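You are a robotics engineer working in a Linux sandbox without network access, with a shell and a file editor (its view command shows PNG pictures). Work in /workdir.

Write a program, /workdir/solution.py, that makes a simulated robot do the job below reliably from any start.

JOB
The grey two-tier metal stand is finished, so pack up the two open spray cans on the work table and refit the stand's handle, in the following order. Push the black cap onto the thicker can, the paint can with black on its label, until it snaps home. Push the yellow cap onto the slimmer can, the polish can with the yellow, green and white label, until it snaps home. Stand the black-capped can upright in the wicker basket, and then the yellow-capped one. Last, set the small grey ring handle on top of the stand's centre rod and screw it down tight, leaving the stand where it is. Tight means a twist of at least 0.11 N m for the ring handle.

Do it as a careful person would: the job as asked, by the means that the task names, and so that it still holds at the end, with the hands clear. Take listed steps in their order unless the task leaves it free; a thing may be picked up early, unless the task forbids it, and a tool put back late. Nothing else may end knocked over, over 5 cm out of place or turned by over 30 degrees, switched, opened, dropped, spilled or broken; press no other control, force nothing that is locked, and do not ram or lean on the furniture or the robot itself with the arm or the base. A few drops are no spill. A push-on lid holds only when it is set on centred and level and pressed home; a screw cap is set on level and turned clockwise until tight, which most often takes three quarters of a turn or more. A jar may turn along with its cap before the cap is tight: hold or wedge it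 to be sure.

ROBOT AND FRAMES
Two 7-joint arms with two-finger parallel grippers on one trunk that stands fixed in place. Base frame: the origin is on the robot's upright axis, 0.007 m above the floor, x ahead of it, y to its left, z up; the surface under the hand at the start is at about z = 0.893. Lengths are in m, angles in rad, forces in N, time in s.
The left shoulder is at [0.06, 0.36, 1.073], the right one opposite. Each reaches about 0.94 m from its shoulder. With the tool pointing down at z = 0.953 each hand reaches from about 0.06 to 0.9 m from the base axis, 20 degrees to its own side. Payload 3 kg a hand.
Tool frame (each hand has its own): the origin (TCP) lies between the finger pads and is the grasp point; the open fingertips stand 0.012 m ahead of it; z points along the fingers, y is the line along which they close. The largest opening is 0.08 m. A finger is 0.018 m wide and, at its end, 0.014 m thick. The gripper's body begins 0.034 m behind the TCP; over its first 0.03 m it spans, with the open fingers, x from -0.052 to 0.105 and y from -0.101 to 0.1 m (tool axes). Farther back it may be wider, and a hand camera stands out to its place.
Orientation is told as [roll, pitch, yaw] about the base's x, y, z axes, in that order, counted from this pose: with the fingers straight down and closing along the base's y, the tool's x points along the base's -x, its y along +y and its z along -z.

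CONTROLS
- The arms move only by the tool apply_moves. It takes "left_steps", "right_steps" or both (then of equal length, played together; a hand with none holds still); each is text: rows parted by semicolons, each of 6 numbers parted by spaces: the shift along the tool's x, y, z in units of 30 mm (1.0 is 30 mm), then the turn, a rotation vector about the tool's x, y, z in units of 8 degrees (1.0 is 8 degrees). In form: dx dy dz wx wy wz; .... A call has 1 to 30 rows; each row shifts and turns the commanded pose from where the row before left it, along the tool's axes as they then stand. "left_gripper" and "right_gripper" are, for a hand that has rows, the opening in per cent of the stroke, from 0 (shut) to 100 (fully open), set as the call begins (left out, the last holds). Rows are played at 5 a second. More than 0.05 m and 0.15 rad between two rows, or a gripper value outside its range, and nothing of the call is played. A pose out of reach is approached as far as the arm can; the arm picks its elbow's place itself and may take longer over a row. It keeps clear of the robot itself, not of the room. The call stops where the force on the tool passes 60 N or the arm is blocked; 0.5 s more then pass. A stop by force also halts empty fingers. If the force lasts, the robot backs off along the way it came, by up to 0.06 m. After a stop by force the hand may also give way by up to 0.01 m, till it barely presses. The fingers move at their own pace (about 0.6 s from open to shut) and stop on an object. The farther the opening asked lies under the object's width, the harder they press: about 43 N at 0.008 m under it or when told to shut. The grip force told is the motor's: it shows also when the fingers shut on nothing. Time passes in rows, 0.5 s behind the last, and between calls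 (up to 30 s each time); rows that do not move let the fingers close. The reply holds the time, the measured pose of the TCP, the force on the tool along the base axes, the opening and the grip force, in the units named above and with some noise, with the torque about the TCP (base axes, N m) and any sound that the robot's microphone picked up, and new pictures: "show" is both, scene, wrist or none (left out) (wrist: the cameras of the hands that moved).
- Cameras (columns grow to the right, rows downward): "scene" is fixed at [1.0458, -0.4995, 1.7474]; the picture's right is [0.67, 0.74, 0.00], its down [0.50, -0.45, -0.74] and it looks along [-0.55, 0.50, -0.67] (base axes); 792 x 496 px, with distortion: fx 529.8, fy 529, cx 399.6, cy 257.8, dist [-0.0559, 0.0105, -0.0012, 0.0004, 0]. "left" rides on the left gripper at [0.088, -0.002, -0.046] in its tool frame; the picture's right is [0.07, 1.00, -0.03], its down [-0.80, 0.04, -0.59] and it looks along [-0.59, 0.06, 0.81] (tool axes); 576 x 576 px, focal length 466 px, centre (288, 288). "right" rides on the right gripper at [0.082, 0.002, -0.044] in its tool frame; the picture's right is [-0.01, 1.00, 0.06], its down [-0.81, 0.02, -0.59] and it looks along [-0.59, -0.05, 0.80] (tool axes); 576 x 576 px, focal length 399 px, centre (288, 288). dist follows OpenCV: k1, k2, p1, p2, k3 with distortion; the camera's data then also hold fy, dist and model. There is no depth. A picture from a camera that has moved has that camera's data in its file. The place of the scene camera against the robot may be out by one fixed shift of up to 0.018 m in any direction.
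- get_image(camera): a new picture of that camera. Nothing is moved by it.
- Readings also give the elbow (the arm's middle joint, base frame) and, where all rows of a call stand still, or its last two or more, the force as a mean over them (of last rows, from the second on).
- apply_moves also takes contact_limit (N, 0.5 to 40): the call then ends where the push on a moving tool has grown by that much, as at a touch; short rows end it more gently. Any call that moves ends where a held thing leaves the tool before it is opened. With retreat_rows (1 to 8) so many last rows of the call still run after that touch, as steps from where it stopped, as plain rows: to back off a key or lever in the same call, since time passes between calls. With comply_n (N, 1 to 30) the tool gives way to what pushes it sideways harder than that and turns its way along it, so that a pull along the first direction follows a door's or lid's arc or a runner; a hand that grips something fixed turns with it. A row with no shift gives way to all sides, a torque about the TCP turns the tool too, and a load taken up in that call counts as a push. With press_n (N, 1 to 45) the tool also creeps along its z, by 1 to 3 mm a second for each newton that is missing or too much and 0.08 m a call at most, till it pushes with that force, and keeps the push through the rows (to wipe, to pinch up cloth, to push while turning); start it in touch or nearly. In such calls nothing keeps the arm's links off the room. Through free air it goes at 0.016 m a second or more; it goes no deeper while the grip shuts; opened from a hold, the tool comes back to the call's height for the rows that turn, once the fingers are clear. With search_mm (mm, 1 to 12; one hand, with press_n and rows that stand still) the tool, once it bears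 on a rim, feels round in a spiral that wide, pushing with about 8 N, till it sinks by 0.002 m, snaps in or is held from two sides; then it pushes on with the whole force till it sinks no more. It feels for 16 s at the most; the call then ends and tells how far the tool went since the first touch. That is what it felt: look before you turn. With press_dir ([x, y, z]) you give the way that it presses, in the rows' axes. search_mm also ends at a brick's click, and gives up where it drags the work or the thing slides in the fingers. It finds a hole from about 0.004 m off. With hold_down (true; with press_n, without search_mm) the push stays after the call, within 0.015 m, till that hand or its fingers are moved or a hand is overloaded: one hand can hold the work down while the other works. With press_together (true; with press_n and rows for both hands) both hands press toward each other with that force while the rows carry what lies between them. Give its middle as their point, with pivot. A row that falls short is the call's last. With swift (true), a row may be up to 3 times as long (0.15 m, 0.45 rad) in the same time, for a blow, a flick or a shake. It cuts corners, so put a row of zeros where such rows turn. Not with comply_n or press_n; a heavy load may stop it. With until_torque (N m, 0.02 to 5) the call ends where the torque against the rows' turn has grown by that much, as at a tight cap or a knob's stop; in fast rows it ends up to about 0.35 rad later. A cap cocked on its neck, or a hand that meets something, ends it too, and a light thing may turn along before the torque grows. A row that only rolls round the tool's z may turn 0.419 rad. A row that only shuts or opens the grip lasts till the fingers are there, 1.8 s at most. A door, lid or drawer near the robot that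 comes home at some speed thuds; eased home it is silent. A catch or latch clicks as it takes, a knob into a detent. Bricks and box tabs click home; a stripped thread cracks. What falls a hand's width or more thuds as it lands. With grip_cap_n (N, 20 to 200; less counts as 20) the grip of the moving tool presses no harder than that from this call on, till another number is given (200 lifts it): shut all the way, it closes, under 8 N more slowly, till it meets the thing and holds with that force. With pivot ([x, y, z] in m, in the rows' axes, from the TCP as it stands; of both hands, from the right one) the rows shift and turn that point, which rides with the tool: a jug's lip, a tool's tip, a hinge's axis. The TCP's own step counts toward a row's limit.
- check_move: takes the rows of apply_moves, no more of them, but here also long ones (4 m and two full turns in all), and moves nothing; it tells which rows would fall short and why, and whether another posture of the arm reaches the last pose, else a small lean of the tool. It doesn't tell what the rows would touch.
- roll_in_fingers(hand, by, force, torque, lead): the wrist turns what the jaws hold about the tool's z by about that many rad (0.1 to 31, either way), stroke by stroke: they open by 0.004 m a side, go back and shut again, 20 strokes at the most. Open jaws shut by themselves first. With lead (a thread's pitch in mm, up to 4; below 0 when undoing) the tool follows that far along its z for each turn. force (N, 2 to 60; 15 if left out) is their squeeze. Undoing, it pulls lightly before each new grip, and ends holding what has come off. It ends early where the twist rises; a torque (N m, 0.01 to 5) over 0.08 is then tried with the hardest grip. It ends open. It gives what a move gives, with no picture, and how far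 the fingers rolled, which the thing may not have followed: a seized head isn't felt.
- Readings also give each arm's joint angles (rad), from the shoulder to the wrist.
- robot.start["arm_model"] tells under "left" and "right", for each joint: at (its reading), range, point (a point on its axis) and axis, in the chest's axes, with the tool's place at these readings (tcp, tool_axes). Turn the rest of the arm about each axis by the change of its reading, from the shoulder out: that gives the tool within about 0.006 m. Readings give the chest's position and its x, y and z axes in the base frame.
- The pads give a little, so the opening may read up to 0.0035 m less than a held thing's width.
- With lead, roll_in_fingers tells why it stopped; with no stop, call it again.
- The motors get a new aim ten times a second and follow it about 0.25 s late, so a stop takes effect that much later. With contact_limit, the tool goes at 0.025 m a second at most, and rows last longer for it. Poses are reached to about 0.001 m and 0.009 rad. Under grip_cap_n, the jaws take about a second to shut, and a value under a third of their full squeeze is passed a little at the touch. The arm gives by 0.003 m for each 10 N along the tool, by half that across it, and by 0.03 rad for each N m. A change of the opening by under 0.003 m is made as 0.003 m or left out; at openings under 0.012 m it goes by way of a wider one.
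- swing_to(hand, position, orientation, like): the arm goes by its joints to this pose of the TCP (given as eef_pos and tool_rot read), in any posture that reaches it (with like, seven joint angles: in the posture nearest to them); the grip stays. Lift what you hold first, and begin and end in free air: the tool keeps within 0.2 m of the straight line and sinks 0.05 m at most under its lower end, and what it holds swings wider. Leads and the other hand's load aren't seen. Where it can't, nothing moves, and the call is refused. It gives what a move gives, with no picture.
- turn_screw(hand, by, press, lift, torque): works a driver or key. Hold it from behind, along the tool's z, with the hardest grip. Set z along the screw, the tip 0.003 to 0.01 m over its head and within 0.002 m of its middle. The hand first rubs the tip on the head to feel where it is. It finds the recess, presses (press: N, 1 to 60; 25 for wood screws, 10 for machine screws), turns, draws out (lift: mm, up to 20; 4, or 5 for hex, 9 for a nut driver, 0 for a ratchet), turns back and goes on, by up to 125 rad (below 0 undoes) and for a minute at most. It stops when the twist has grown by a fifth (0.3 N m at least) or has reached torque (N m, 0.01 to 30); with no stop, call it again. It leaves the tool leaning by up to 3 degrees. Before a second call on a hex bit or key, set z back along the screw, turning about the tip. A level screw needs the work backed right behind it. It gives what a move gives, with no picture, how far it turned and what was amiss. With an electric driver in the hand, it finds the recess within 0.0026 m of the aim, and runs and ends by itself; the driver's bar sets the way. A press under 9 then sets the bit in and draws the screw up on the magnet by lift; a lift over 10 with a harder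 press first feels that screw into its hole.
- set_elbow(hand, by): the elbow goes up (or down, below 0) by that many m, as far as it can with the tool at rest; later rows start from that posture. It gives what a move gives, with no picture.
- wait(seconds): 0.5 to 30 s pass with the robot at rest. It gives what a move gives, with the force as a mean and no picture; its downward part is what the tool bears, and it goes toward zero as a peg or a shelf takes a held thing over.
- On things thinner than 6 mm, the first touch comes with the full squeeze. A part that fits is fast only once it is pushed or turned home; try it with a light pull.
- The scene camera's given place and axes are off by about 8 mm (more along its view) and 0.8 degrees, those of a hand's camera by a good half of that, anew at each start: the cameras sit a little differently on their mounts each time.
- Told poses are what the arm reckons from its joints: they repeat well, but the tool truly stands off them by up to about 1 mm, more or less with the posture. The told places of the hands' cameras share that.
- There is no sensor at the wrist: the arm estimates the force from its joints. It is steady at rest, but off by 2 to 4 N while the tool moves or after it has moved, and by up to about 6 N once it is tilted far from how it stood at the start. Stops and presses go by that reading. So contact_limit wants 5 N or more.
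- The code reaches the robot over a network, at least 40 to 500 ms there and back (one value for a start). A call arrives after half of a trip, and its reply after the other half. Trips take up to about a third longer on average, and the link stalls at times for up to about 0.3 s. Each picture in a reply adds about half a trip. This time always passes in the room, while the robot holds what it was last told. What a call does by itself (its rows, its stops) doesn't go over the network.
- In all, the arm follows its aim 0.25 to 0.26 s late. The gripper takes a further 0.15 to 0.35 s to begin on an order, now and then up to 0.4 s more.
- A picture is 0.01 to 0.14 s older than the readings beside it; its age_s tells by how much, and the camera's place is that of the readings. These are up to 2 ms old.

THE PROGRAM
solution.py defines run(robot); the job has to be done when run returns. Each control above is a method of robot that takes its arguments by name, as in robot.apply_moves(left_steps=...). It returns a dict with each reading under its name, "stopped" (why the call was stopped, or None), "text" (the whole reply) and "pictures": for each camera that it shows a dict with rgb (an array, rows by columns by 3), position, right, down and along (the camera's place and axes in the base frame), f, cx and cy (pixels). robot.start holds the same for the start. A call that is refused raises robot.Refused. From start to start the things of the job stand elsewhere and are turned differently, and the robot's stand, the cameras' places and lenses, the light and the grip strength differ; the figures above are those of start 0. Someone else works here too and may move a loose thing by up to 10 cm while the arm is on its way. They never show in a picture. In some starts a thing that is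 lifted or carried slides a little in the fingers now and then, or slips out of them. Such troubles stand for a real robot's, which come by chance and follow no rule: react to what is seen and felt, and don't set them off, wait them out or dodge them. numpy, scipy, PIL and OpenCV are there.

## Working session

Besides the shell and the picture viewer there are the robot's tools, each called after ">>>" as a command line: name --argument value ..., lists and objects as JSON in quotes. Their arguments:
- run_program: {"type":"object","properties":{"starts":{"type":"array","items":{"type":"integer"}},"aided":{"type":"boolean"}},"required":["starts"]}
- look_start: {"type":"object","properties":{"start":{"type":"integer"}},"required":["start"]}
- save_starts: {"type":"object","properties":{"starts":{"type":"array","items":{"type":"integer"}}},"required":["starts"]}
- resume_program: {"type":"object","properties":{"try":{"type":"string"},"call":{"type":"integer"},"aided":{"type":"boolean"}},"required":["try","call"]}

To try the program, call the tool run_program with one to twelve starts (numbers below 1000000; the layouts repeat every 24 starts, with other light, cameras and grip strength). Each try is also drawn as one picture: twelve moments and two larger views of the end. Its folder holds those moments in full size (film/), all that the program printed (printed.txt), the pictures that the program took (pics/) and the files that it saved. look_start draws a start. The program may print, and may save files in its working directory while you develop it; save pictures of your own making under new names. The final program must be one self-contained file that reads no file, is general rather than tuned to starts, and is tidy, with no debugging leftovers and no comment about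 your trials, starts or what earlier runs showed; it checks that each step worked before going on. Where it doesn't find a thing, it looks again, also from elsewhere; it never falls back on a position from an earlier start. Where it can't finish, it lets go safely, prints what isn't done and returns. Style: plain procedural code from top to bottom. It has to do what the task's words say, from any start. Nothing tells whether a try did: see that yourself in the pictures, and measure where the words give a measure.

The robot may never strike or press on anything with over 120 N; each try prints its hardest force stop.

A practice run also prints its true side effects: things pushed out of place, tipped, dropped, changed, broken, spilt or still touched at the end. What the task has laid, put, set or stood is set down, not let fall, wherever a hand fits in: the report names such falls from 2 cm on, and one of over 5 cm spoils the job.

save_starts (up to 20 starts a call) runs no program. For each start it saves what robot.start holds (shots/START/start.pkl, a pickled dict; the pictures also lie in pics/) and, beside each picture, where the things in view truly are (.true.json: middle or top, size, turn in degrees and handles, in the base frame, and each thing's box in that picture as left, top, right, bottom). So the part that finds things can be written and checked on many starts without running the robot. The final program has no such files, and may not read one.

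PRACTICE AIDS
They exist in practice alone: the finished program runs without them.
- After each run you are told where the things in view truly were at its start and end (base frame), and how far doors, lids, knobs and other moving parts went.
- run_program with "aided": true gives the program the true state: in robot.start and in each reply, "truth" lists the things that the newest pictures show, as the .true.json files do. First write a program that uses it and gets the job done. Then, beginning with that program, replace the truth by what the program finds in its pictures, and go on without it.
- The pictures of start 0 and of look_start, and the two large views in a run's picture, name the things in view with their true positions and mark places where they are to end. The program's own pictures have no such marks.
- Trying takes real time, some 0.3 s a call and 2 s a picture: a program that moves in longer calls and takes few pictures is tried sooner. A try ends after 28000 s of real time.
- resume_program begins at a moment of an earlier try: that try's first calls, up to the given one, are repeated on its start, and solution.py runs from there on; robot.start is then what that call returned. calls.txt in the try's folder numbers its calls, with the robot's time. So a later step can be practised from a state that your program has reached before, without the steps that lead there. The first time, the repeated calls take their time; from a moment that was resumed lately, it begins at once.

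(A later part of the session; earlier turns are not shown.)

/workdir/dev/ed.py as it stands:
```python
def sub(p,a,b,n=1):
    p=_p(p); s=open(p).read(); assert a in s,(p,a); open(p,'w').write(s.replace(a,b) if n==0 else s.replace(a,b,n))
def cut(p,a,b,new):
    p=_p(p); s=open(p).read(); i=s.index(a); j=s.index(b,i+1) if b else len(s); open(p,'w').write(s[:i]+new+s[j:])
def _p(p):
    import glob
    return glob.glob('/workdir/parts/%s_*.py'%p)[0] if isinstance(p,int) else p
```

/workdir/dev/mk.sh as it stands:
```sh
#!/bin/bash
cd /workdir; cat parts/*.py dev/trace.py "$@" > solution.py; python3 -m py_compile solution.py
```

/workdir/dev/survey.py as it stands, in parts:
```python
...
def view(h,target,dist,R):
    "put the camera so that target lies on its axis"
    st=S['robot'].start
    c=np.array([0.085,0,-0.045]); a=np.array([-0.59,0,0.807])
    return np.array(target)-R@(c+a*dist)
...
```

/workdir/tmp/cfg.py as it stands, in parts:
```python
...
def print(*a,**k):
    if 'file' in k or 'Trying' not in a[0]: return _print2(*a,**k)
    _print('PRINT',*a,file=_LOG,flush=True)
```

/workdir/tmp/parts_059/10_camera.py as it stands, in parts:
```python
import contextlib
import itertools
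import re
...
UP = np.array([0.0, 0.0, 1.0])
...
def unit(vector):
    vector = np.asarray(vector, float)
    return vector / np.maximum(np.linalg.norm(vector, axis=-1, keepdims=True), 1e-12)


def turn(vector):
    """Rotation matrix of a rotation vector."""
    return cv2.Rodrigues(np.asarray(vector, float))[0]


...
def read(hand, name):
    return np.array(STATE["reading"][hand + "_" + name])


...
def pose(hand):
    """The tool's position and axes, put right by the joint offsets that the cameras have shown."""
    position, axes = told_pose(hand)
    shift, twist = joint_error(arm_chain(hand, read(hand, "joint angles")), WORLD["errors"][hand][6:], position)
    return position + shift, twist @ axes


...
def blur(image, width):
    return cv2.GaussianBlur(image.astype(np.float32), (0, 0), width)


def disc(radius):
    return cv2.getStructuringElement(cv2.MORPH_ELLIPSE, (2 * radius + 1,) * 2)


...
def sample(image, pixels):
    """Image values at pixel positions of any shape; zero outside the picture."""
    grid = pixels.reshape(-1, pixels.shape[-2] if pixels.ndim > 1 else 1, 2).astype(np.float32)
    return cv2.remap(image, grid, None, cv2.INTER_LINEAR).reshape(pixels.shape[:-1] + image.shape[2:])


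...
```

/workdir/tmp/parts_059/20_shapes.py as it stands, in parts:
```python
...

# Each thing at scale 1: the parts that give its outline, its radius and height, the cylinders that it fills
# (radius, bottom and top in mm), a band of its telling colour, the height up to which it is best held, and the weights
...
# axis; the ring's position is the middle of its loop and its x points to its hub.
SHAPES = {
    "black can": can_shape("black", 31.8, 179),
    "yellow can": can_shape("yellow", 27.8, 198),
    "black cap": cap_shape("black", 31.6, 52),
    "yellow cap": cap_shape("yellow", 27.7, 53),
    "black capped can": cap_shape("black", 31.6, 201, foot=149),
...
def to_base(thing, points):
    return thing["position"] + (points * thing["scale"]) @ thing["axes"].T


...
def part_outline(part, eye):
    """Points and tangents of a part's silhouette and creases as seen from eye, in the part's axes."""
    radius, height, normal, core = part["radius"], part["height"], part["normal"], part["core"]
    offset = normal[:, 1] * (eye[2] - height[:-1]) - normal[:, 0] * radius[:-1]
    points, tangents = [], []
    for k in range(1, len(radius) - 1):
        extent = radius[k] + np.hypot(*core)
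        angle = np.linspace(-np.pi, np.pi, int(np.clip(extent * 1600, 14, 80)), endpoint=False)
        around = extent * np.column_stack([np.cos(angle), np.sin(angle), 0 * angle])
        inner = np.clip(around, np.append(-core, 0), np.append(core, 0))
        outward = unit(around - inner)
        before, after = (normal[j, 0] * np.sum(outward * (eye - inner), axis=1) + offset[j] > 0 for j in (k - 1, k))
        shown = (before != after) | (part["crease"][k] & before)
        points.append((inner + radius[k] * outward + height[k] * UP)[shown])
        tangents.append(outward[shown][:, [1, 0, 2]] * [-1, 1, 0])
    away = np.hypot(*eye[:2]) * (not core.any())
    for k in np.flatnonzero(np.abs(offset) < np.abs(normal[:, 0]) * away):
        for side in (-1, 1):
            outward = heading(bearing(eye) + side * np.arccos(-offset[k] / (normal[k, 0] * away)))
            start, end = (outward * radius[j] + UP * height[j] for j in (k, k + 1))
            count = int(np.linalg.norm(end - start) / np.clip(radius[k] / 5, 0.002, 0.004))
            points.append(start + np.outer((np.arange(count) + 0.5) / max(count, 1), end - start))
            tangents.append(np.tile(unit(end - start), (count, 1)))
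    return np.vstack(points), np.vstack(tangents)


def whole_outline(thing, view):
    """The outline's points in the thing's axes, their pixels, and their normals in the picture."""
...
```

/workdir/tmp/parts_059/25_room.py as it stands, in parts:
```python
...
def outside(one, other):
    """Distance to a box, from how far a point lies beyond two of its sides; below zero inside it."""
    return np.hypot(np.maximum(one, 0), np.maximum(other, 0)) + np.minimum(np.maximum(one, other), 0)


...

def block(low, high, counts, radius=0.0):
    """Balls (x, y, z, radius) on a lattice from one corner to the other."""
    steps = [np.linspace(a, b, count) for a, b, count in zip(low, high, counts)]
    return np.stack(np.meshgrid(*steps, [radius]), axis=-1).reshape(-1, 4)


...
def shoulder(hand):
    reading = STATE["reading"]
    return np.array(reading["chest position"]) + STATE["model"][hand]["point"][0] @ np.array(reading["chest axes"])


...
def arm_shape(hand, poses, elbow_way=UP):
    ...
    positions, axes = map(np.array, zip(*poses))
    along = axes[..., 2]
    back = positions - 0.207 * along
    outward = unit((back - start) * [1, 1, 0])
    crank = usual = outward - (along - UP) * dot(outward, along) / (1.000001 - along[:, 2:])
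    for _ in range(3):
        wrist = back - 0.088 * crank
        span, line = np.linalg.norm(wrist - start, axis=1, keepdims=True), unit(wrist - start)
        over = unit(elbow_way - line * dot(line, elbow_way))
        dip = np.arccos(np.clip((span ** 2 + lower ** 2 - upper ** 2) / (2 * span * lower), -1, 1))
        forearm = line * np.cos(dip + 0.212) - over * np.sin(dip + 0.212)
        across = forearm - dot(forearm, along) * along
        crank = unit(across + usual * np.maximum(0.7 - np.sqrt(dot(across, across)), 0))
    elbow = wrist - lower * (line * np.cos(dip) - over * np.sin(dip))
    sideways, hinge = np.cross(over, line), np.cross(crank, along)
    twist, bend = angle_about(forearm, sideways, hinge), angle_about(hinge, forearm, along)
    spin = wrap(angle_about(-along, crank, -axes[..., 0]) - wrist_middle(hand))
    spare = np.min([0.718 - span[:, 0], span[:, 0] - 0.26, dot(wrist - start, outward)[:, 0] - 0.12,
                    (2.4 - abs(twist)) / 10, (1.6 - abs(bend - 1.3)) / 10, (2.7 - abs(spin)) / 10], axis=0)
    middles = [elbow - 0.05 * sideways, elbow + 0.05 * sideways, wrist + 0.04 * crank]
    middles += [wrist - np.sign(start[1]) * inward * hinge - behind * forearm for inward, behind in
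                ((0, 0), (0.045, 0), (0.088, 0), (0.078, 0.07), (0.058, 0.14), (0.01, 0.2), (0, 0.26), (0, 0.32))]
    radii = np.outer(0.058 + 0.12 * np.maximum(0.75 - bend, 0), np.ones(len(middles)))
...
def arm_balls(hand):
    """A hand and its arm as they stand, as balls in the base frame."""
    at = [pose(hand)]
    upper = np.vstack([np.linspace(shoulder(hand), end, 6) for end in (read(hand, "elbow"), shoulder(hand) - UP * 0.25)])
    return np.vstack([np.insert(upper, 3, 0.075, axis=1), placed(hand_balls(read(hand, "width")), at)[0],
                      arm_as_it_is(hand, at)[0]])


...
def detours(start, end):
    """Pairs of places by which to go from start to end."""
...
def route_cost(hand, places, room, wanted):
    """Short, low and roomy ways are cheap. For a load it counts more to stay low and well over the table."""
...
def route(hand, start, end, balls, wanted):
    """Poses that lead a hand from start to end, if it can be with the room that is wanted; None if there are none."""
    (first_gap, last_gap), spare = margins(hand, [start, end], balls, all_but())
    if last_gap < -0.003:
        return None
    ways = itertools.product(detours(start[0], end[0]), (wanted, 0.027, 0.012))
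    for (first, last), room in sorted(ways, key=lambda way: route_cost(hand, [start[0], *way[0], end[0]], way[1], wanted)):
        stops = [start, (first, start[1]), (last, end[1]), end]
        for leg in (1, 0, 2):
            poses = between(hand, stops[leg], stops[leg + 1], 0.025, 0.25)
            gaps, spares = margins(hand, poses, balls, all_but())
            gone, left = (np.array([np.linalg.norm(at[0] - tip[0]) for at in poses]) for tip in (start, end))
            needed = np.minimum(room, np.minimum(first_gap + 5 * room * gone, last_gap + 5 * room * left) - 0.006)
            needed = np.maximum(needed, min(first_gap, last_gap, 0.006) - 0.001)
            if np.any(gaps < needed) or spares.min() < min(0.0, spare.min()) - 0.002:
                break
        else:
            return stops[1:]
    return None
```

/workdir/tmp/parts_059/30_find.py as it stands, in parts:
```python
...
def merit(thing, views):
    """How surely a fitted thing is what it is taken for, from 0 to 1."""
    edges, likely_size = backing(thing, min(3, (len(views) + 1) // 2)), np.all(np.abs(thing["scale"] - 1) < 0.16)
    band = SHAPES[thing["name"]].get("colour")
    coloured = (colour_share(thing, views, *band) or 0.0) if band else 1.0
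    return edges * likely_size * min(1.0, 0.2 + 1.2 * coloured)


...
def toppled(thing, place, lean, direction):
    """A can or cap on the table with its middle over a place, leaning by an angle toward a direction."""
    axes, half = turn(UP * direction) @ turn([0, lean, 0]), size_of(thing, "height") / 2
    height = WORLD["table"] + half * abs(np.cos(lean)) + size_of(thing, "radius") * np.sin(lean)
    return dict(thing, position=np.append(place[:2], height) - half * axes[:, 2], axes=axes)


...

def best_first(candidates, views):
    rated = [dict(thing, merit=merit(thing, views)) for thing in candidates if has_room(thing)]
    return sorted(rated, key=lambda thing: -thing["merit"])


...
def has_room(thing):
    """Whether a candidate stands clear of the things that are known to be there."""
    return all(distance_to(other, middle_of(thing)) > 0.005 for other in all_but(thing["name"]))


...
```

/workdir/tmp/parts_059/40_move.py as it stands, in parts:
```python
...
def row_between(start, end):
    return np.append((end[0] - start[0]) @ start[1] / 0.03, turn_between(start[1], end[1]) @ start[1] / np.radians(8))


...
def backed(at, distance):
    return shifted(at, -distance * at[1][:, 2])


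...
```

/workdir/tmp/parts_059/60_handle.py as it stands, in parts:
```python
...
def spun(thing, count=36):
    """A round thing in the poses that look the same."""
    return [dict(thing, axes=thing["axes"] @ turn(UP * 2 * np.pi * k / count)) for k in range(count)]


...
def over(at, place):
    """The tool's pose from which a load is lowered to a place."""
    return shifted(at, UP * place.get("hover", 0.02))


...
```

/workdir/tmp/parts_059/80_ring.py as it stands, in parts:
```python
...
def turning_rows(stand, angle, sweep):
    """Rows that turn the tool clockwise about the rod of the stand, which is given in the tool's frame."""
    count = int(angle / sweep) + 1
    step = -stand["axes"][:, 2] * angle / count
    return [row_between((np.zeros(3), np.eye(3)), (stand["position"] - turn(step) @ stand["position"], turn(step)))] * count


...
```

```bash
cd /workdir && sed -n 1,100p parts/30_find.py; sed -n 215,300p parts/30_find.py; sed -n 110,230p parts/70_cans.py
```

```text
# ---------------------------------------------------------------- finding things

WORK_AREA = np.array([[0.28, -0.85], [1.15, 0.6]])


def edge_maps(view, weights, slack):
    """For eight directions, how well each pixel lies within slack pixels of an edge that stands out."""
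    tones = view["tones"] * weights
    dx, dy = (cv2.Sobel(tones, cv2.CV_32F, k, 1 - k, scale=0.125) for k in (1, 0))
    xx, xy, yy = (np.einsum("ijk,ijk->ij", a, b) for a, b in ((dx, dx), (dx, dy), (dy, dy)))
    slopes = [np.sqrt(np.abs(xx * c * c + 2 * xy * c * s + yy * s * s))
              for c, s, _ in (heading(k * np.pi / 8).tolist() for k in range(8))]
    maps = [cv2.dilate(edge_strength(blur(slopes[k] - slopes[k - 4], 0.8)), disc(slack)) for k in range(8)]
    clutter = cv2.blur(sum(maps) / 8, (31, 31))
    return [(strength - clutter) * view["open"] for strength in maps]


def tile_scores(guess, view, maps, tile):
    """How well the guess's outline meets the view's edges at each spot of a small tile of the table."""
    middle = tile.mean(axis=(0, 1))
    placed = dict(guess, position=guess["position"] + middle)
    points, _, normals = whole_outline(placed, view)
    some = np.linspace(0, len(points) - 1, 56).astype(int)
    facing = np.round(np.arctan2(normals[some, 1], normals[some, 0]) * 8 / np.pi).astype(int) % 8
    local = ((to_base(placed, points[some]) - view["position"]) @ view["axes"]).astype(np.float32)
    local = local[:, None, None] + ((tile - middle) @ view["axes"]).astype(np.float32)
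    pixels = local[..., :2] * (view["f"] / np.maximum(local[..., 2:], 0.02)) + view["centre"].astype(np.float32)
    return sum(sample(maps[k], pixels[facing == k]).sum(axis=0) for k in np.unique(facing)) / len(some)


def floor_rise(points):
    """How far the basket's floor lies above the table at these points; zero outside the basket."""
    basket = WORLD["things"].get("basket")
    if not basket:
        return 0 * points[..., 0]
    floor, normal = to_base(basket, UP * 0.008), basket["axes"][:, 2]
    offsets = (points - floor) * [1, 1, 0]
    inside = np.all(np.abs(offsets @ basket["axes"] / basket["scale"])[..., :2] < BASKET_CORE + 0.03, axis=-1)
    return inside * np.maximum(floor[2] - offsets @ normal / normal[2] - WORLD["table"], 0.004)


def scan(guesses, views, areas, count, step):
    """Slide the guesses over areas of the table; for each area, the few places where one meets the most edges."""
    grids = [level_grid(area[0], area[1], step, 0.0) for area in areas]
    grids = [grid + floor_rise(grid)[..., None] * UP for grid in grids]
    scores = [np.zeros((len(guesses), len(views)) + grid.shape[:2], np.float32) for grid in grids]
    middle = middle_of(guesses[0]) * UP
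    for v, view in enumerate(views):
        maps = None
        for grid, score in zip(grids, scores):
            for row, column in np.ndindex(*(-(-side // 30) for side in grid.shape[:2])):
                cells = np.s_[30 * row:30 * row + 30, 30 * column:30 * column + 30]
                if not sample(view["open"], project(view, grid[cells][::3, ::3] + middle)).any():
                    continue
                if maps is None:
                    slack = 0.6 * step * view["f"] / max((view["position"] - middle)[2], 0.15)
                    maps = edge_maps(view, tone_weights(guesses[0]), int(max(slack, 1)))
                for g, guess in enumerate(guesses):
                    score[g, v][cells] = tile_scores(guess, view, maps, grid[cells])
    found = []
    for grid, score in zip(grids, scores):
        score = np.sort(score, axis=1)[:, -4:].mean(axis=1)
        best = score.max(axis=0)
        peaks = np.argwhere((best == ndimage.maximum_filter(best, 11)) & (best > 0.02))
        for row, column in sorted(peaks, key=lambda cell: -best[tuple(cell)])[:count]:
            guess = guesses[score[:, row, column].argmax()]
            found.append(dict(guess, position=guess["position"] + grid[row, column]))
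    return found


def around(position, distance):
    return position[:2] + np.array([[-distance], [distance]])


def has_colour(tones, colour):
    bright, warm, green, _ = np.moveaxis(tones, -1, 0)
    if colour == "yellow":
        return (warm > 0.45) & (green > 0.17)
    return (bright < -0.35) & (warm < np.minimum(-0.57 * bright, 0.4))


def colour_share(thing, views, colour, low, high):
    """How much of a band round the thing has this colour, in the views that show it best; None if none does."""
    shares = []
    for view in views:
        towards = bearing((view["position"] - thing["position"]) @ thing["axes"])
        band = [heading(towards + angle) * (SHAPES[thing["name"]]["radius"] - 0.001) + UP * height
                for angle in np.linspace(-1, 1, 7) for height in np.linspace(low, high, 4)]
        pixels = project(view, to_base(thing, np.array(band)))
        seen = sample(view["open"], pixels) > 0.99
        if seen.mean() > 0.3:
            shares.append(has_colour(sample(view["tones"], pixels), colour)[seen].mean())
    return np.mean(sorted(shares)[-1 - len(shares) // 3:]) if shares else None


def merit(thing, views):
    """How surely a fitted thing is what it is taken for, from 0 to 1."""
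    edges, likely_size = backing(thing, min(3, (len(views) + 1) // 2)), np.all(np.abs(thing["scale"] - 1) < 0.16)
    band = SHAPES[thing["name"]].get("colour")
    coloured = (colour_share(thing, views, *band) or 0.0) if band else 1.0
    if thing["name"].endswith("cap"):
        guesses.append(toppled(thing, (0, 0), np.pi, 0.0))
    found = []
    for rough in scan(guesses, views, [area], 8, 0.005):
        rough = fit_outline(rough, views, SLIDE + SPIN, (0.008, 0.006, 0.004))
        found += [fit_best(along_axis(way), views, SLIDE + SPIN, (0.005, 0.003, 0.002, 0.002))
                  for way in (rough, flipped(rough))]
    return best_first(found, views)


def colour_peaks(colour, views, area, count):
    """The places over an area of the table where the views agree best on a cap-sized patch of this colour."""
    grid = np.array([level_grid(area[0], area[1], 0.007, WORLD["table"] + z) for z in np.arange(0.025, 0.25, 0.007)])
    votes, seen = 0.0, 0.0
    for view in views:
        patches, pixels = has_colour(view["tones"], colour) * view["open"], project(view, grid)
        votes += sample((blur(patches, 0.05 * view["f"]) - 0.7 * blur(patches, 0.13 * view["f"])) * view["open"], pixels)
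        seen += sample(view["open"], pixels)
    votes /= np.maximum(seen, len(views) - 0.5)
    peaks = np.argwhere((votes == ndimage.maximum_filter(votes, 9)) & (votes > 0.15))
    return [grid[tuple(cell)] for cell in sorted(peaks, key=lambda cell: -votes[tuple(cell)])[:count]]


def find_leaning(can, views, area):
    """Candidates for a capped can that leans on something, best first."""
    colour, low, _ = SHAPES[can["name"]]["colour"]
    length, found = (low + 0.012) * can["scale"][2], []
    leans = [turn(lean) for lean in level_grid((-1.7, -1.7), (1.7, 1.7), 0.09, 0.0).reshape(-1, 3) if lean @ lean < 2.9]
    for peak in colour_peaks(colour, views, area, 4):
        guesses = [dict(can, position=peak - length * axes[:, 2], axes=axes) for axes in leans]
        guesses = [guess for guess in guesses if abs(clearance(guess)) < 0.025]
        if guesses:
            rough = fit_best(guesses, views, SLIDE + RISE + TILT + SPIN, (0.012, 0.01, 0.008, 0.006, 0.004))
            found.append(fit_best(along_axis(rough), views, SLIDE + RISE + TILT + SPIN, (0.005, 0.003, 0.002, 0.002)))
    return best_first([thing for thing in found if abs(clearance(thing)) < 0.012], views)


def clearance(can):
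    """How high the lowest edge of a can's foot is over the table or the basket's floor."""
    edge = can["position"][2] - size_of(can, "radius") * np.linalg.norm(can["axes"][:2, 2])
    return edge - WORLD["table"] - floor_rise(can["position"])


def has_room(thing):
    """Whether a candidate stands clear of the things that are known to be there."""
    return all(distance_to(other, middle_of(thing)) > 0.005 for other in all_but(thing["name"]))


def find_basket(views):
    """The basket with its size and tilt, from where the views agree on wicker; None if they show none."""
    step = 0.005
    grid = level_grid((0.2, -1.0), (1.2, 0.4), step, WORLD["table"] + 0.11)
    pixels = [project(view, grid) for view in views]
    seen = np.array([sample(view["open"], spots) for view, spots in zip(views, pixels)])
    wicker = np.array([sample(view["tones"], spots)[..., 3] for view, spots in zip(views, pixels)])
    labels, count = ndimage.label((wicker * seen).sum(axis=0) > 0.6 * seen.sum(axis=0) + 0.2)
    if not count:
        return None
    cells = grid[labels == 1 + np.argmax(np.bincount(labels.ravel())[1:])][:, :2]
    middle, sides, degrees = cv2.minAreaRect(cells.astype(np.float32))
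    if min(sides) < 0.12:
        return None
    along = np.radians(degrees) + np.pi / 2 * (sides[1] > sides[0])
    size = [np.clip(max(sides) / 0.36, 0.9, 1.1), np.clip(min(sides) / 0.245, 0.9, 1.1), 1.0]
    return fit_basket(make_thing("basket", [*middle, WORLD["table"]], frame(UP, heading(along)), size), views, SIDES)


def fit_basket(basket, views, sides):
    """Fit the basket's rim; its depth then follows from its lowest corner resting on the table."""
    basket = fit_outline(basket, views, SLIDE + SPIN + sides, (0.05, 0.04, 0.03))
    basket = fit_outline(basket, views, SLIDE + RISE + TILT + SPIN + sides, (0.03, 0.025, 0.02, 0.015, 0.01, 0.008))
    normal, rim = basket["axes"][:, 2], to_base(basket, UP * SHAPES["basket"]["height"])
    foot = WORLD["table"] + np.abs(basket["axes"][2, :2]) @ (BASKET_CORE + 0.01)
    depth = (rim[2] - foot) / normal[2]
    return dict(basket, position=rim - depth * normal, merit=backing(basket, (len(views) + 3) // 4),
                scale=np.append(basket["scale"][:2], depth / SHAPES["basket"]["height"]))


    basket, radius, places = known("basket"), size_of(can, "radius"), []
    free, slope = BASKET_CORE * basket["scale"][:2] - radius, basket["axes"][2, :2]
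    shares = [share for share in (-0.85, -0.6, -0.3, 0.3, 0.6, 0.85)
              if "yellow" in can["name"] or (abs(share) > 0.5 and share * slope[0] < 0.025)]
    for along, across in itertools.product(shares, (-0.7, -0.35, 0.0, 0.35, 0.7)):
        foot = basket["position"] + basket["axes"] @ np.append(free * [along, across], 0.008)
        off_diagonal = abs(np.sign(slope) @ [along, -across])
        cost = 0.2 * abs(across) + 2 * slope[0] * along + 20 * np.linalg.norm(slope) * off_diagonal
        if all(distance_to(thing, foot + UP * 0.05) > radius + 0.03 for thing in all_but("basket", can["name"])):
            places += [dict(way, position=foot + UP * lean * radius, axes=way["axes"] @ turn([0, -lean, 0]),
                            cost=cost + 7 * lean, hover=0.1)
                       for way in spun(dict(can, axes=basket["axes"]), 24) for lean in (0.0, 0.05, 0.1)]
    return [place for place in places if place["axes"][2, 2] > np.cos(0.16)]


def confirm_basket(view):
    """Give up the step if a view shows much wicker beside the basket, unless that has proved a false alarm before."""
    basket = known("basket")
    view, corner = unhidden(view, basket), BASKET_CORE + 0.045
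    wicker = view["tones"][..., 3] * view["open"]
    cover(view, to_base(basket, block((*-corner, 0), (*corner, SHAPES["basket"]["height"]), (2, 2, 2))[:, :3]))
    if np.sum(wicker * view["open"]) > 0.1 * wicker.sum() + 500 and not basket.get("doubted"):
        basket["doubted"] = True
        raise RuntimeError("the basket is not where it should be")


def has_slid(hand, drop):
    """Whether the other hand's camera bears out that the load has slid down this far; to be safe, it is taken to have."""
    views, ways = look(other_hand(hand)), [changed(held_thing(hand), np.eye(9)[2] * up) for up in (0.0, -drop)]
    stayed, slid = (merit(fit_outline(way, views, SLIDE + RISE, (0.005, 0.004)), views) for way in ways)
    STATE["held"][hand] = in_frame(ways[1], pose(hand))
    return slid > stayed - 0.05


def set_in_basket(colour):
    name, hand = colour + " capped can", "right"
    known("basket")["fresh"] = False
    take(name, make_room(lambda: packing_plans(known(name)), name, 4.8))
    goal = from_frame(STATE["held"][hand], hover(hand, basket_places(STATE["held"][hand])))
    if colour + " cap" not in STATE["done"]:
        raise RuntimeError("the %s cap has come loose" % colour)
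    view = watch(hand, middle_of(held_thing(hand)), (0.42, 0.5, 0.58, 0.66), (0.4, 0.7))[0]
    can = measure_load(hand, [view])
    confirm_basket(view)
    touched = touch_down(hand, tool_for(STATE["held"][hand], spun_like(goal, can)), 0.015)
    drop = held_thing(hand)["position"][2] - goal["position"][2]
    if (drop > 0.015 and not has_slid(hand, drop)) or not touched:
        rise(hand, 0.1)
        raise RuntimeError("the %s did not come to stand on the basket's floor" % name)
    let_go(hand)
    remember(dict(goal, axes=known("basket")["axes"]))
    rise(hand, 0.12)


def stands_in_basket(can):
    return floor_rise(can["position"]) and can["axes"][2, 2] > 0.97


def rim_grips(basket):
    """How the basket lies in a hand that pinches its rim from above."""
    length, width = BASKET_CORE + 0.033
    spots = [(side * length, 0, np.pi / 2) for side in (-1, 1)]
    spots += [(along, side * width, 0) for along in (-0.08, 0, 0.08) for side in (-1, 1)]
    poses = [(to_base(basket, np.array([x, y, 0.12])), basket["axes"] @ turn(UP * (spin + half)) @ DOWNWARD)
             for x, y, spin in spots for half in (0, np.pi)]
    return [dict(in_frame(basket, at), opening=0.05) for at in poses]


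def draw_basket_back(contents):
    """If a fall has knocked the basket well out of its place, draw it back by its rim; tells whether it did."""
    basket, home, hand = known("basket"), STATE["unshaken"], "right"
    shift = (home["position"] - basket["position"]) * [1, 1, 0]
    angle = wrap(2 * bearing(home["axes"][:, 0]) - 2 * bearing(basket["axes"][:, 0])) / 2
    goal = changed(basket, 0.75 * np.array([*shift, 0, 0, angle, 0, 0, 0]))
    knocked = np.linalg.norm(shift) > 0.035 or abs(angle) > 0.35
    plans = grip_plans(rim_grips(basket), [basket], [goal], (hand,), met=contents) if knocked else []
    if not plans:
        return False
    set_fingers(hand, plans[0]["grip"]["opening"])
    plan = plans[travel(hand, [[backed(plan["pose"], 0.06), plan["pose"]] for plan in plans])]
    STATE["unshaken"] = None
    move(hand, plan["pose"], step=0.01, contact_limit=8)
    if set_fingers(hand, 0.0) > 0.003:
        riders = [in_frame(known(name), pose(hand)) for name in ["basket"] + contents]
        move(hand, tool_for(riders[0], goal), step=0.003, sweep=0.015, contact_limit=25)
        for thing in riders:
            remember(from_frame(thing, pose(hand)))
    let_go(hand, plan["grip"]["opening"])
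    return True


def check_basket():
    """See how the basket stands, and which cans stand upright in it."""
    known("basket")
    contents = [thing["name"] for thing in all_but() if "capped" in thing["name"] and floor_rise(thing["position"])]
    views = measure_basket()
    STATE["done"] -= {"black can", "yellow can"}
    for name in contents:
        lose(name)
        seek(name, views, around(WORLD["lost"][name]["position"], 0.12))
        if stands_in_basket(known(name)):
            STATE["done"].add(name.replace("capped ", ""))
    if STATE["unshaken"] and draw_basket_back(contents):
        check_basket()


def pack_can(colour):
    name = colour + " capped can"
    turn_up(name)
    if not known("basket").get("fresh"):
        check_basket()
    if parts_left()[0][0] == colour + " can":
        if not stands_in_basket(known(name)):
            set_in_basket(colour)
        check_basket()
        if colour + " can" not in STATE["done"]:
            raise RuntimeError("the %s does not stand in the basket" % name)
```

```bash
cd /workdir && awk 'length>120{print FILENAME":"FNR": "length": "$0}' parts/*.py; cat > dev/lint.py <<'E'
import ast,glob,collections,builtins
src=''.join(open(f).read() for f in sorted(glob.glob('/workdir/parts/*.py'))); t=ast.parse(src)
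loads=collections.Counter(n.id for n in ast.walk(t) if isinstance(n,ast.Name) and isinstance(n.ctx,ast.Load))
top=set()
for n in t.body:
    names=[n.name] if isinstance(n,ast.FunctionDef) else [x.id for a in n.targets for x in ast.walk(a) if isinstance(x,ast.Name)] if isinstance(n,ast.Assign) else [(a.asname or a.name) for a in n.names] if isinstance(n,(ast.Import,ast.ImportFrom)) else []
    for x in names:
        if x in top: print('twice',x)
        top.add(x)
        if not loads[x]: print('unused',x)
for f in t.body:
    if isinstance(f,ast.FunctionDef):
        st={n.id for n in ast.walk(f) if isinstance(n,ast.Name) and isinstance(n.ctx,ast.Store)}|{n.arg for n in ast.walk(f) if isinstance(n,ast.arg)}|{n.name for n in ast.walk(f) if isinstance(n,ast.ExceptHandler) and n.name}
        ld={n.id for n in ast.walk(f) if isinstance(n,ast.Name) and isinstance(n.ctx,ast.Load)}
        if st-ld-{'_'}: print(f.name,'unused local',st-ld-{'_'})
        if ld-st-top-set(dir(builtins)): print(f.name,'undefined',ld-st-top-set(dir(builtins)))
        if st&top: print(f.name,'shadows',st&top)
E
python dev/lint.py; cat parts/*.py | grep -n -i -E "trial|start [0-9]|debug|earlier run|TODO"; cat parts/*.py | python -c "
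import sys,re;s=sys.stdin.read();print([s[:m.start()].count('\n') for m in re.finditer(r'\n\n\n\n|[^\n]\n\n?(def |# ---)| \n',s)])"
```

```text
parts/10_camera.py:205: 123:                 bend = np.array([[2 * peak - near[1, 0] - near[1, 2], mixed], [mixed, 2 * peak - near[0, 1] - near[2, 1]]])
parts/25_room.py:31: 121:     return np.min([outside(out - radius if kind == "solid" else abs(out - radius) - 0.004, np.maximum(low - z, z - high))
parts/25_room.py:157: 121:     upper = np.vstack([np.linspace(shoulder(hand), end, 6) for end in (read(hand, "elbow"), shoulder(hand) - UP * 0.25)])
parts/25_room.py:234: 123:     for (first, last), room in sorted(ways, key=lambda way: route_cost(hand, [start[0], *way[0], end[0]], way[1], wanted)):
parts/30_find.py:231: 121:         votes += sample((blur(patches, 0.05 * view["f"]) - 0.7 * blur(patches, 0.13 * view["f"])) * view["open"], pixels)
parts/60_handle.py:58: 123:     near = [step for at, place in zip(poses, places) for step in (at, backed(at, 0.04), backed(at, 0.08), over(at, place))]
parts/60_handle.py:239: 123:     return [spun(dict(toppled(thing, spot, lean, 2 * np.pi * k / directions), cost=0.3 * rank + 2 * abs(np.sin(2 * lean))),
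parts/70_cans.py:137: 122:     """Whether the other hand's camera bears out that the load has slid down this far; to be safe, it is taken to have."""
parts/80_ring.py:118: 124:     return [row_between((np.zeros(3), np.eye(3)), (stand["position"] - turn(step) @ stand["position"], turn(step)))] * count
unused run
part_outline shadows {'around'}
arm_shape shadows {'over'}
edge_maps shadows {'slack'}
tile_scores shadows {'placed'}
scan shadows {'slack'}
best_first shadows {'candidates'}
[23, 59, 94, 242, 991, 1749, 2192, 2193]
```

```bash
cd /workdir/dev && cat > e_.py <<'E'
from ed import *
sub(10,'''                bend = np.array([[2 * peak - near[1, 0] - near[1, 2], mixed], [mixed, 2 * peak - near[0, 1] - near[2, 1]]])
''','''                bend = np.array([[2 * peak - near[1, 0] - near[1, 2], mixed],
                                 [mixed, 2 * peak - near[0, 1] - near[2, 1]]])
''')
sub(10,'import contextlib\n','''"""Cap two spray cans, stand them in the wicker basket, and screw the ring handle onto the two-tier stand.

Things are found by fitting their outlines to the hand cameras' pictures. Each step is checked by sight, touch or
sound; one that fails raises a RuntimeError, and run takes the job up again from how things then stand.
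"""
import contextlib
''')
cut(25,'    return np.min([outside(out - radius if kind','def block(low','''    solid, walls = (np.array(SHAPES[thing["name"]].get(kind, [])) / 1000 for kind in ("solid", "walls"))
    gaps = [outside(out - radius, np.maximum(low - z, z - high)) for radius, low, high in solid]
    gaps += [outside(abs(out - radius) - 0.004, np.maximum(low - z, z - high)) for radius, low, high in walls]
    return np.min(gaps, axis=0)


''')
sub(25,'''    at = [pose(hand)]
    upper = np.vstack([np.linspace(shoulder(hand), end, 6) for end in (read(hand, "elbow"), shoulder(hand) - UP * 0.25)])
''','''    at, root = [pose(hand)], shoulder(hand)
    upper = np.vstack([np.linspace(root, end, 6) for end in (read(hand, "elbow"), root - UP * 0.25)])
''')
sub(25,'''    ways = itertools.product(detours(start[0], end[0]), (wanted, 0.027, 0.012))
    for (first, last), room in sorted(ways, key=lambda way: route_cost(hand, [start[0], *way[0], end[0]], way[1], wanted)):
''','''    ways = sorted(itertools.product(detours(start[0], end[0]), (wanted, 0.027, 0.012)),
                  key=lambda way: route_cost(hand, [start[0], *way[0], end[0]], way[1], wanted))
    for (first, last), room in ways:
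''')
sub(25,'''        over = unit(elbow_way''','''        raised = unit(elbow_way''')
sub(25,'- over * np.sin(dip + 0.212)','- raised * np.sin(dip + 0.212)')
sub(25,'- over * np.sin(dip))','- raised * np.sin(dip))')
sub(25,'np.cross(over, line)','np.cross(raised, line)')
sub(30,'''        votes += sample((blur(patches, 0.05 * view["f"]) - 0.7 * blur(patches, 0.13 * view["f"])) * view["open"], pixels)
''','''        blobs = blur(patches, 0.05 * view["f"]) - 0.7 * blur(patches, 0.13 * view["f"])
        votes += sample(blobs * view["open"], pixels)
''')
sub(30,'def edge_maps(view, weights, slack):\n    """For eight directions, how well each pixel lies within slack pixels of an edge that stands out."""',
 'def edge_maps(view, weights, reach):\n    """For eight directions, how well each pixel lies within reach (px) of an edge that stands out."""')
sub(30,'disc(slack))','disc(reach))')
sub(30,'                    slack = 0.6 * step','                    reach = 0.6 * step')
sub(30,'int(max(slack, 1))','int(max(reach, 1))')
sub(30,'''    placed = dict(guess, position=guess["position"] + middle)
    points, _, normals = whole_outline(placed, view)''','''    thing = dict(guess, position=guess["position"] + middle)
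    points, _, normals = whole_outline(thing, view)''')
sub(30,'to_base(placed, points[some])','to_base(thing, points[some])')
sub(30,'''def best_first(candidates, views):
    rated = [dict(thing, merit=merit(thing, views)) for thing in candidates if has_room(thing)]''','''def best_first(things, views):
    rated = [dict(thing, merit=merit(thing, views)) for thing in things if has_room(thing)]''')
sub(20,'''        around = extent * np.column_stack([np.cos(angle), np.sin(angle), 0 * angle])
        inner = np.clip(around, np.append(-core, 0), np.append(core, 0))
        outward = unit(around - inner)''','''        circle = extent * np.column_stack([np.cos(angle), np.sin(angle), 0 * angle])
        inner = np.clip(circle, np.append(-core, 0), np.append(core, 0))
        outward = unit(circle - inner)''')
cut(20,'# Each thing at scale 1','SHAPES = {','''# Each thing at scale 1: the parts that give its outline, its radius and height, the solid cylinders and thin round walls
# that it fills (radius, bottom and top in mm), a band of its telling colour, the height up to which it is best held,
# and the weights of the tones that its edges show in. A thing's position is the middle of its foot and its z runs along
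# its axis; the ring's position is the middle of its loop and its x points to its hub.
''')
sub(60,'''    near = [step for at, place in zip(poses, places) for step in (at, backed(at, 0.04), backed(at, 0.08), over(at, place))]
''','''    near = [step for at, place in zip(poses, places)
            for step in (at, backed(at, 0.04), backed(at, 0.08), over(at, place))]
''')
sub(60,'''    return [spun(dict(toppled(thing, spot, lean, 2 * np.pi * k / directions), cost=0.3 * rank + 2 * abs(np.sin(2 * lean))),
                 spins) for rank, spot in enumerate(spots) for k in range(directions)]
''','''    unsteady = 2 * abs(np.sin(2 * lean))
    return [spun(dict(toppled(thing, spot, lean, 2 * np.pi * k / directions), cost=0.3 * rank + unsteady), spins)
            for rank, spot in enumerate(spots) for k in range(directions)]
''')
sub(70,'''"""Whether the other hand's camera bears out that the load has slid down this far; to be safe, it is taken to have."""''',
 '''"""Whether the other hand's camera shows the load slid down this far; to be safe, it is taken to be so."""''')
sub(80,'''    step = -stand["axes"][:, 2] * angle / count
    return [row_between((np.zeros(3), np.eye(3)), (stand["position"] - turn(step) @ stand["position"], turn(step)))] * count
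''','''    step = turn(-stand["axes"][:, 2] * angle / count)
    return [row_between((np.zeros(3), np.eye(3)), (stand["position"] - step @ stand["position"], step))] * count
''')
E
python e_.py; cd ..; awk 'length>120{print FILENAME":"FNR": "length": "$0}' parts/*.py; python dev/lint.py; cat parts/*.py > tmp/all.py; python - <<'E'
import re
s=open('/workdir/tmp/all.py').read()
for m in re.finditer(r'\n\n\n\n|[^\n-]\n\n?(def |# ---)| \n',s): print(s[:m.start()].count('\n'),repr(s[m.start()-30:m.end()+20]))
E
```

```text
parts/20_shapes.py:46: 121: # Each thing at scale 1: the parts that give its outline, its radius and height, the solid cylinders and thin round walls
unused run
28 '---------------------- geometry\n\ndef unit(vector):\n    ve'
64 '--------------------- arm model\n\ndef arm_chain(hand, join'
99 '----------------------- cameras\n\ndef blur(image, width):\n'
248 '----- shapes and their outlines\n\ndef lathe(profile, axes='
1000 '------------------------ moving\n\ndef act(control, **argum'
1760 '---------------------- the cans\n\ndef seated_cap(colour):\n'
2203 '("the ring did not come tight")\n# -----------------------'
2204 '----------------------- the job\n\ndef put_aside(hand):\n   '
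```

```bash
cd /workdir/dev && cat > e_.py <<'E'
from ed import *
cut(20,'# Each thing at scale 1','SHAPES = {','''# Each thing at scale 1: the parts that give its outline, its radius and height, the solid cylinders and thin round
# walls that it fills (radius, bottom and top in mm), a band of its telling colour, the height up to which it is best
# held, and the weights of the tones that its edges show in. A thing's position is the middle of its foot and its z runs
# along its axis; the ring's position is the middle of its loop and its x points to its hub.
''')
E
python e_.py; cd ..; printf '\n\n' >> parts/80_ring.py; tail -c 120 parts/80_ring.py | od -c | tail -3; awk 'length>120{print FILENAME":"FNR": "length": "$0}' parts/*.py; dev/mk.sh; python -c "import ast;ast.parse(open('solution.py').read())"; rm -rf tmp/parts_060; cp -r parts tmp/parts_060
```

```text
0000140       d   i   d       n   o   t       c   o   m   e       t   i
0000160   g   h   t   "   )  \n  \n  \n
0000170
```

>>> run_program --starts '[212,213,214,215,216,217,218,219,220,221,222,223]'

```text
start 212: the program ran to its end; ended at 724 s after 306 calls; force stops 0; side effects: none; picture: runs/060_start212/film.png
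truly, at the start (base frame, m): spray can middle [0.795, -0.013, 0.983], turned 10.0 degrees; furniture polish can middle [0.642, -0.128, 0.995], turned 53.0 degrees; wicker basket top [0.583, -0.333, 0.899], turned -176.0 degrees; two-tier stand middle [0.588, 0.379, 1.041], turned -3.0 degrees
truly, at the end (base frame, m): spray can middle [0.655, -0.365, 0.99], turned 10.0 degrees; furniture polish can middle [0.551, -0.374, 1.002], turned 91.0 degrees; wicker basket top [0.583, -0.333, 0.899], turned -176.0 degrees; two-tier stand middle [0.593, 0.379, 1.041], turned -4.0 degrees; ring handle middle [0.593, 0.379, 1.226], turned -36.0 degrees; lid middle [0.551, -0.374, 1.1], turned 159.0 degrees; lid middle [0.655, -0.365, 1.076], turned -175.0 degrees
Trying again, since the black cap slipped out of the fingers.

start 213: the program ran to its end; ended at 723 s after 302 calls; force stops 0; side effects: none; picture: runs/060_start213/film.png
truly, at the start (base frame, m): spray can middle [0.896, -0.17, 0.996], turned 133.0 degrees; furniture polish can middle [0.774, -0.253, 0.998], turned -34.0 degrees; wicker basket top [0.554, -0.427, 0.915], turned 176.0 degrees; two-tier stand middle [0.583, 0.293, 1.057], turned -7.0 degrees
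truly, at the end (base frame, m): spray can middle [0.645, -0.471, 1.004], turned 123.0 degrees; furniture polish can middle [0.517, -0.463, 1.006], turned -20.0 degrees; wicker basket top [0.554, -0.427, 0.915], turned 176.0 degrees; two-tier stand middle [0.589, 0.293, 1.057], turned -9.0 degrees; ring handle middle [0.589, 0.293, 1.243], turned -41.0 degrees; lid middle [0.517, -0.463, 1.092], turned 145.0 degrees; lid middle [0.645, -0.471, 1.087], turned -133.0 degrees
Trying again, since the black capped can slipped out of the fingers.
Trying again, since the black capped can slipped out of the fingers.

start 214: the program ran to its end; ended at 662 s after 279 calls; force stops 0; side effects: none; picture: runs/060_start214/film.png
truly, at the start (base frame, m): spray can middle [0.7, -0.18, 0.989], turned -88.0 degrees; furniture polish can middle [0.742, -0.078, 1.005], turned 2.0 degrees; wicker basket top [0.559, -0.38, 0.914], turned 176.0 degrees; two-tier stand middle [0.613, 0.339, 1.056], turned 3.0 degrees
truly, at the end (base frame, m): spray can middle [0.49, -0.413, 0.997], turned -127.0 degrees; furniture polish can middle [0.59, -0.42, 1.013], turned -87.0 degrees; wicker basket top [0.559, -0.38, 0.914], turned 176.0 degrees; two-tier stand middle [0.613, 0.34, 1.056], turned 2.0 degrees; ring handle middle [0.613, 0.34, 1.242], turned -39.0 degrees; lid middle [0.49, -0.413, 1.075], turned 87.0 degrees; lid middle [0.59, -0.42, 1.107], turned -76.0 degrees

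start 215: the program ran to its end; ended at 760 s after 311 calls; force stops 0; side effects: none; picture: runs/060_start215/film.png
truly, at the start (base frame, m): spray can middle [0.833, -0.074, 0.997], turned 140.0 degrees; furniture polish can middle [0.624, 0.134, 1.002], turned 23.0 degrees; wicker basket top [0.659, -0.503, 0.93], turned 83.0 degrees; two-tier stand middle [0.563, 0.419, 1.055], turned 97.0 degrees
truly, at the end (base frame, m): spray can middle [0.71, -0.442, 1.015], turned 99.0 degrees; furniture polish can middle [0.642, -0.524, 1.031], turned -10.0 degrees; wicker basket top [0.659, -0.503, 0.93], turned 83.0 degrees; two-tier stand middle [0.569, 0.419, 1.055], turned 90.0 degrees; ring handle middle [0.569, 0.419, 1.24], turned -40.0 degrees; lid middle [0.647, -0.517, 1.123], turned 29.0 degrees
Trying again, since the yellow capped can slipped out of the fingers.

start 216: the program ran to its end; ended at 908 s after 430 calls; force stops 0; side effects: none; picture: runs/060_start216/film.png
truly, at the start (base frame, m): spray can middle [0.857, -0.113, 0.984], turned 68.0 degrees; furniture polish can middle [0.667, 0.19, 0.997], turned -24.0 degrees; wicker basket top [0.588, -0.272, 0.9], turned -177.0 degrees; two-tier stand middle [0.562, 0.425, 1.043], turned 105.0 degrees; wicker basket middle [0.588, -0.272, 0.953], turned -177.0 degrees
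truly, at the end (base frame, m): spray can middle [0.524, -0.31, 0.991], turned -22.0 degrees; furniture polish can middle [0.651, -0.232, 1.004], turned -69.0 degrees; two-tier stand middle [0.568, 0.426, 1.043], turned 108.0 degrees; ring handle middle [0.568, 0.426, 1.228], turned 150.0 degrees; lid middle [0.524, -0.31, 1.077], turned -33.0 degrees
Trying again, since the yellow capped can slipped out of the fingers.
Trying again, since the ring slipped out of the fingers.
Trying again, since the ring slipped out of the fingers.

start 217: the program ran to its end; ended at 1042 s after 391 calls; force stops 0; side effects: none; picture: runs/060_start217/film.png
truly, at the start (base frame, m): spray can middle [0.891, 0.033, 0.994], turned 164.0 degrees; furniture polish can middle [0.772, 0.085, 0.994], turned -106.0 degrees; wicker basket top [0.764, -0.519, 0.93], turned 76.0 degrees; two-tier stand middle [0.496, 0.433, 1.052], turned 179.0 degrees; ring handle middle [0.522, 0.234, 0.908], turned 139.0 degrees; lid middle [0.64, 0.082, 0.927], turned 39.0 degrees
truly, at the end (base frame, m): spray can middle [0.824, -0.457, 1.013], turned -144.0 degrees; furniture polish can middle [0.759, -0.552, 1.025], turned -133.0 degrees; two-tier stand middle [0.498, 0.431, 1.052], turned 178.0 degrees; ring handle middle [0.498, 0.431, 1.237], turned -29.0 degrees
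Trying again, since the black can slipped out of the fingers.
Trying again, since the black cap slipped out of the fingers.
Trying again, since the yellow cap has come loose.

start 218: the program ran to its end; ended at 783 s after 316 calls; force stops 0; side effects: none; picture: runs/060_start218/film.png
truly, at the start (base frame, m): spray can middle [0.906, -0.229, 1.0], turned -53.0 degrees; furniture polish can middle [0.891, -0.093, 1.006], turned 41.0 degrees; wicker basket top [0.647, -0.576, 0.936], turned 56.0 degrees; two-tier stand middle [0.648, 0.356, 1.057], turned 100.0 degrees
truly, at the end (base frame, m): spray can middle [0.757, -0.502, 1.015], turned -65.0 degrees; furniture polish can middle [0.619, -0.588, 1.039], turned 66.0 degrees; wicker basket top [0.647, -0.576, 0.936], turned 56.0 degrees; two-tier stand middle [0.65, 0.356, 1.057], turned 99.0 degrees; ring handle middle [0.65, 0.356, 1.242], turned -41.0 degrees; lid middle [0.628, -0.582, 1.133], turned 15.0 degrees

start 219: the program ran to its end; ended at 750 s after 267 calls; force stops 0; side effects: none; picture: runs/060_start219/film.png
truly, at the start (base frame, m): spray can middle [0.934, -0.139, 0.989], turned -108.0 degrees; furniture polish can middle [0.799, -0.046, 1.002], turned 140.0 degrees; wicker basket top [0.545, -0.357, 0.91], turned 174.0 degrees; two-tier stand middle [0.608, 0.355, 1.052], turned -91.0 degrees
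truly, at the end (base frame, m): spray can middle [0.476, -0.385, 0.997], turned -91.0 degrees; furniture polish can middle [0.61, -0.4, 1.01], turned 52.0 degrees; wicker basket top [0.545, -0.357, 0.91], turned 174.0 degrees; two-tier stand middle [0.606, 0.358, 1.052], turned -94.0 degrees; ring handle middle [0.606, 0.358, 1.237], turned -39.0 degrees; lid middle [0.476, -0.385, 1.078], turned 88.0 degrees; lid middle [0.61, -0.4, 1.105], turned 118.0 degrees

start 220: the program ran to its end; ended at 851 s after 356 calls; force stops 0; side effects: none; picture: runs/060_start220/film.png
truly, at the start (base frame, m): spray can middle [0.903, -0.186, 0.979], turned 159.0 degrees; furniture polish can middle [0.787, 0.168, 0.981], turned -68.0 degrees; wicker basket top [0.626, -0.322, 0.899], turned -179.0 degrees; two-tier stand middle [0.72, 0.414, 1.04], turned 176.0 degrees; wicker basket middle [0.626, -0.322, 0.957], turned -179.0 degrees; lid middle [0.575, -0.104, 0.916], turned 84.0 degrees
truly, at the end (base frame, m): spray can middle [0.558, -0.36, 0.987], turned 101.0 degrees; furniture polish can middle [0.662, -0.362, 0.989], turned 50.0 degrees; wicker basket top [0.626, -0.322, 0.899], turned -179.0 degrees; two-tier stand middle [0.719, 0.41, 1.04], turned 169.0 degrees; lid middle [0.558, -0.36, 1.07], turned 2.0 degrees; ring handle middle [0.719, 0.41, 1.226], turned -48.0 degrees
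Trying again, since the black can slipped out of the fingers.
Trying again, since the yellow capped can slipped out of the fingers.
Trying again, since the yellow capped can slipped out of the fingers.

start 221: the program ran to its end; ended at 662 s after 282 calls; force stops 0; side effects: none; picture: runs/060_start221/film.png
truly, at the start (base frame, m): spray can middle [0.673, 0.03, 0.977], turned -156.0 degrees; furniture polish can middle [0.837, 0.019, 0.996], turned 167.0 degrees; wicker basket top [0.717, -0.552, 0.92], turned 94.0 degrees; two-tier stand middle [0.499, 0.38, 1.043], turned -175.0 degrees
truly, at the end (base frame, m): spray can middle [0.76, -0.476, 0.995], turned 159.0 degrees; furniture polish can middle [0.701, -0.575, 1.027], turned 154.0 degrees; wicker basket top [0.717, -0.552, 0.92], turned 94.0 degrees; two-tier stand middle [0.504, 0.384, 1.043], turned -177.0 degrees; ring handle middle [0.504, 0.384, 1.228], turned -32.0 degrees

start 222: the program ran to its end; ended at 895 s after 391 calls; force stops 0; side effects: none; picture: runs/060_start222/film.png
truly, at the start (base frame, m): spray can middle [0.875, -0.064, 1.001], turned 116.0 degrees; furniture polish can middle [0.658, 0.17, 1.01], turned 60.0 degrees; wicker basket top [0.609, -0.327, 0.913], turned -174.0 degrees; two-tier stand middle [0.455, 0.375, 1.055], turned 173.0 degrees; wicker basket middle [0.609, -0.327, 0.971], turned -174.0 degrees; ring handle middle [0.472, 0.187, 0.911], turned 53.0 degrees
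truly, at the end (base frame, m): spray can middle [0.542, -0.357, 1.009], turned 37.0 degrees; furniture polish can middle [0.694, -0.285, 1.018], turned 58.0 degrees; two-tier stand middle [0.458, 0.376, 1.055], turned 172.0 degrees; ring handle middle [0.458, 0.376, 1.24], turned -29.0 degrees; lid middle [0.542, -0.357, 1.099], turned 27.0 degrees
Trying again, since the black capped can slipped out of the fingers.
Trying again, since the black capped can slipped out of the fingers.
Trying again, since the ring slipped out of the fingers.
Trying again, since the ring slipped out of the fingers.

start 223: the program ran to its end; ended at 626 s after 254 calls; force stops 0; side effects: none; picture: runs/060_start223/film.png
truly, at the start (base frame, m): spray can middle [0.874, -0.1, 0.99], turned 86.0 degrees; furniture polish can middle [0.647, 0.089, 0.996], turned -38.0 degrees; wicker basket top [0.539, -0.306, 0.907], turned -175.0 degrees; two-tier stand middle [0.578, 0.265, 1.049], turned -84.0 degrees
truly, at the end (base frame, m): spray can middle [0.448, -0.284, 0.998], turned 154.0 degrees; furniture polish can middle [0.569, -0.268, 1.004], turned -18.0 degrees; wicker basket top [0.539, -0.306, 0.907], turned -175.0 degrees; two-tier stand middle [0.583, 0.266, 1.049], turned -85.0 degrees; ring handle middle [0.583, 0.266, 1.235], turned -40.0 degrees; lid middle [0.448, -0.284, 1.083], turned 180.0 degrees; lid middle [0.569, -0.268, 1.096], turned 117.0 degrees
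```

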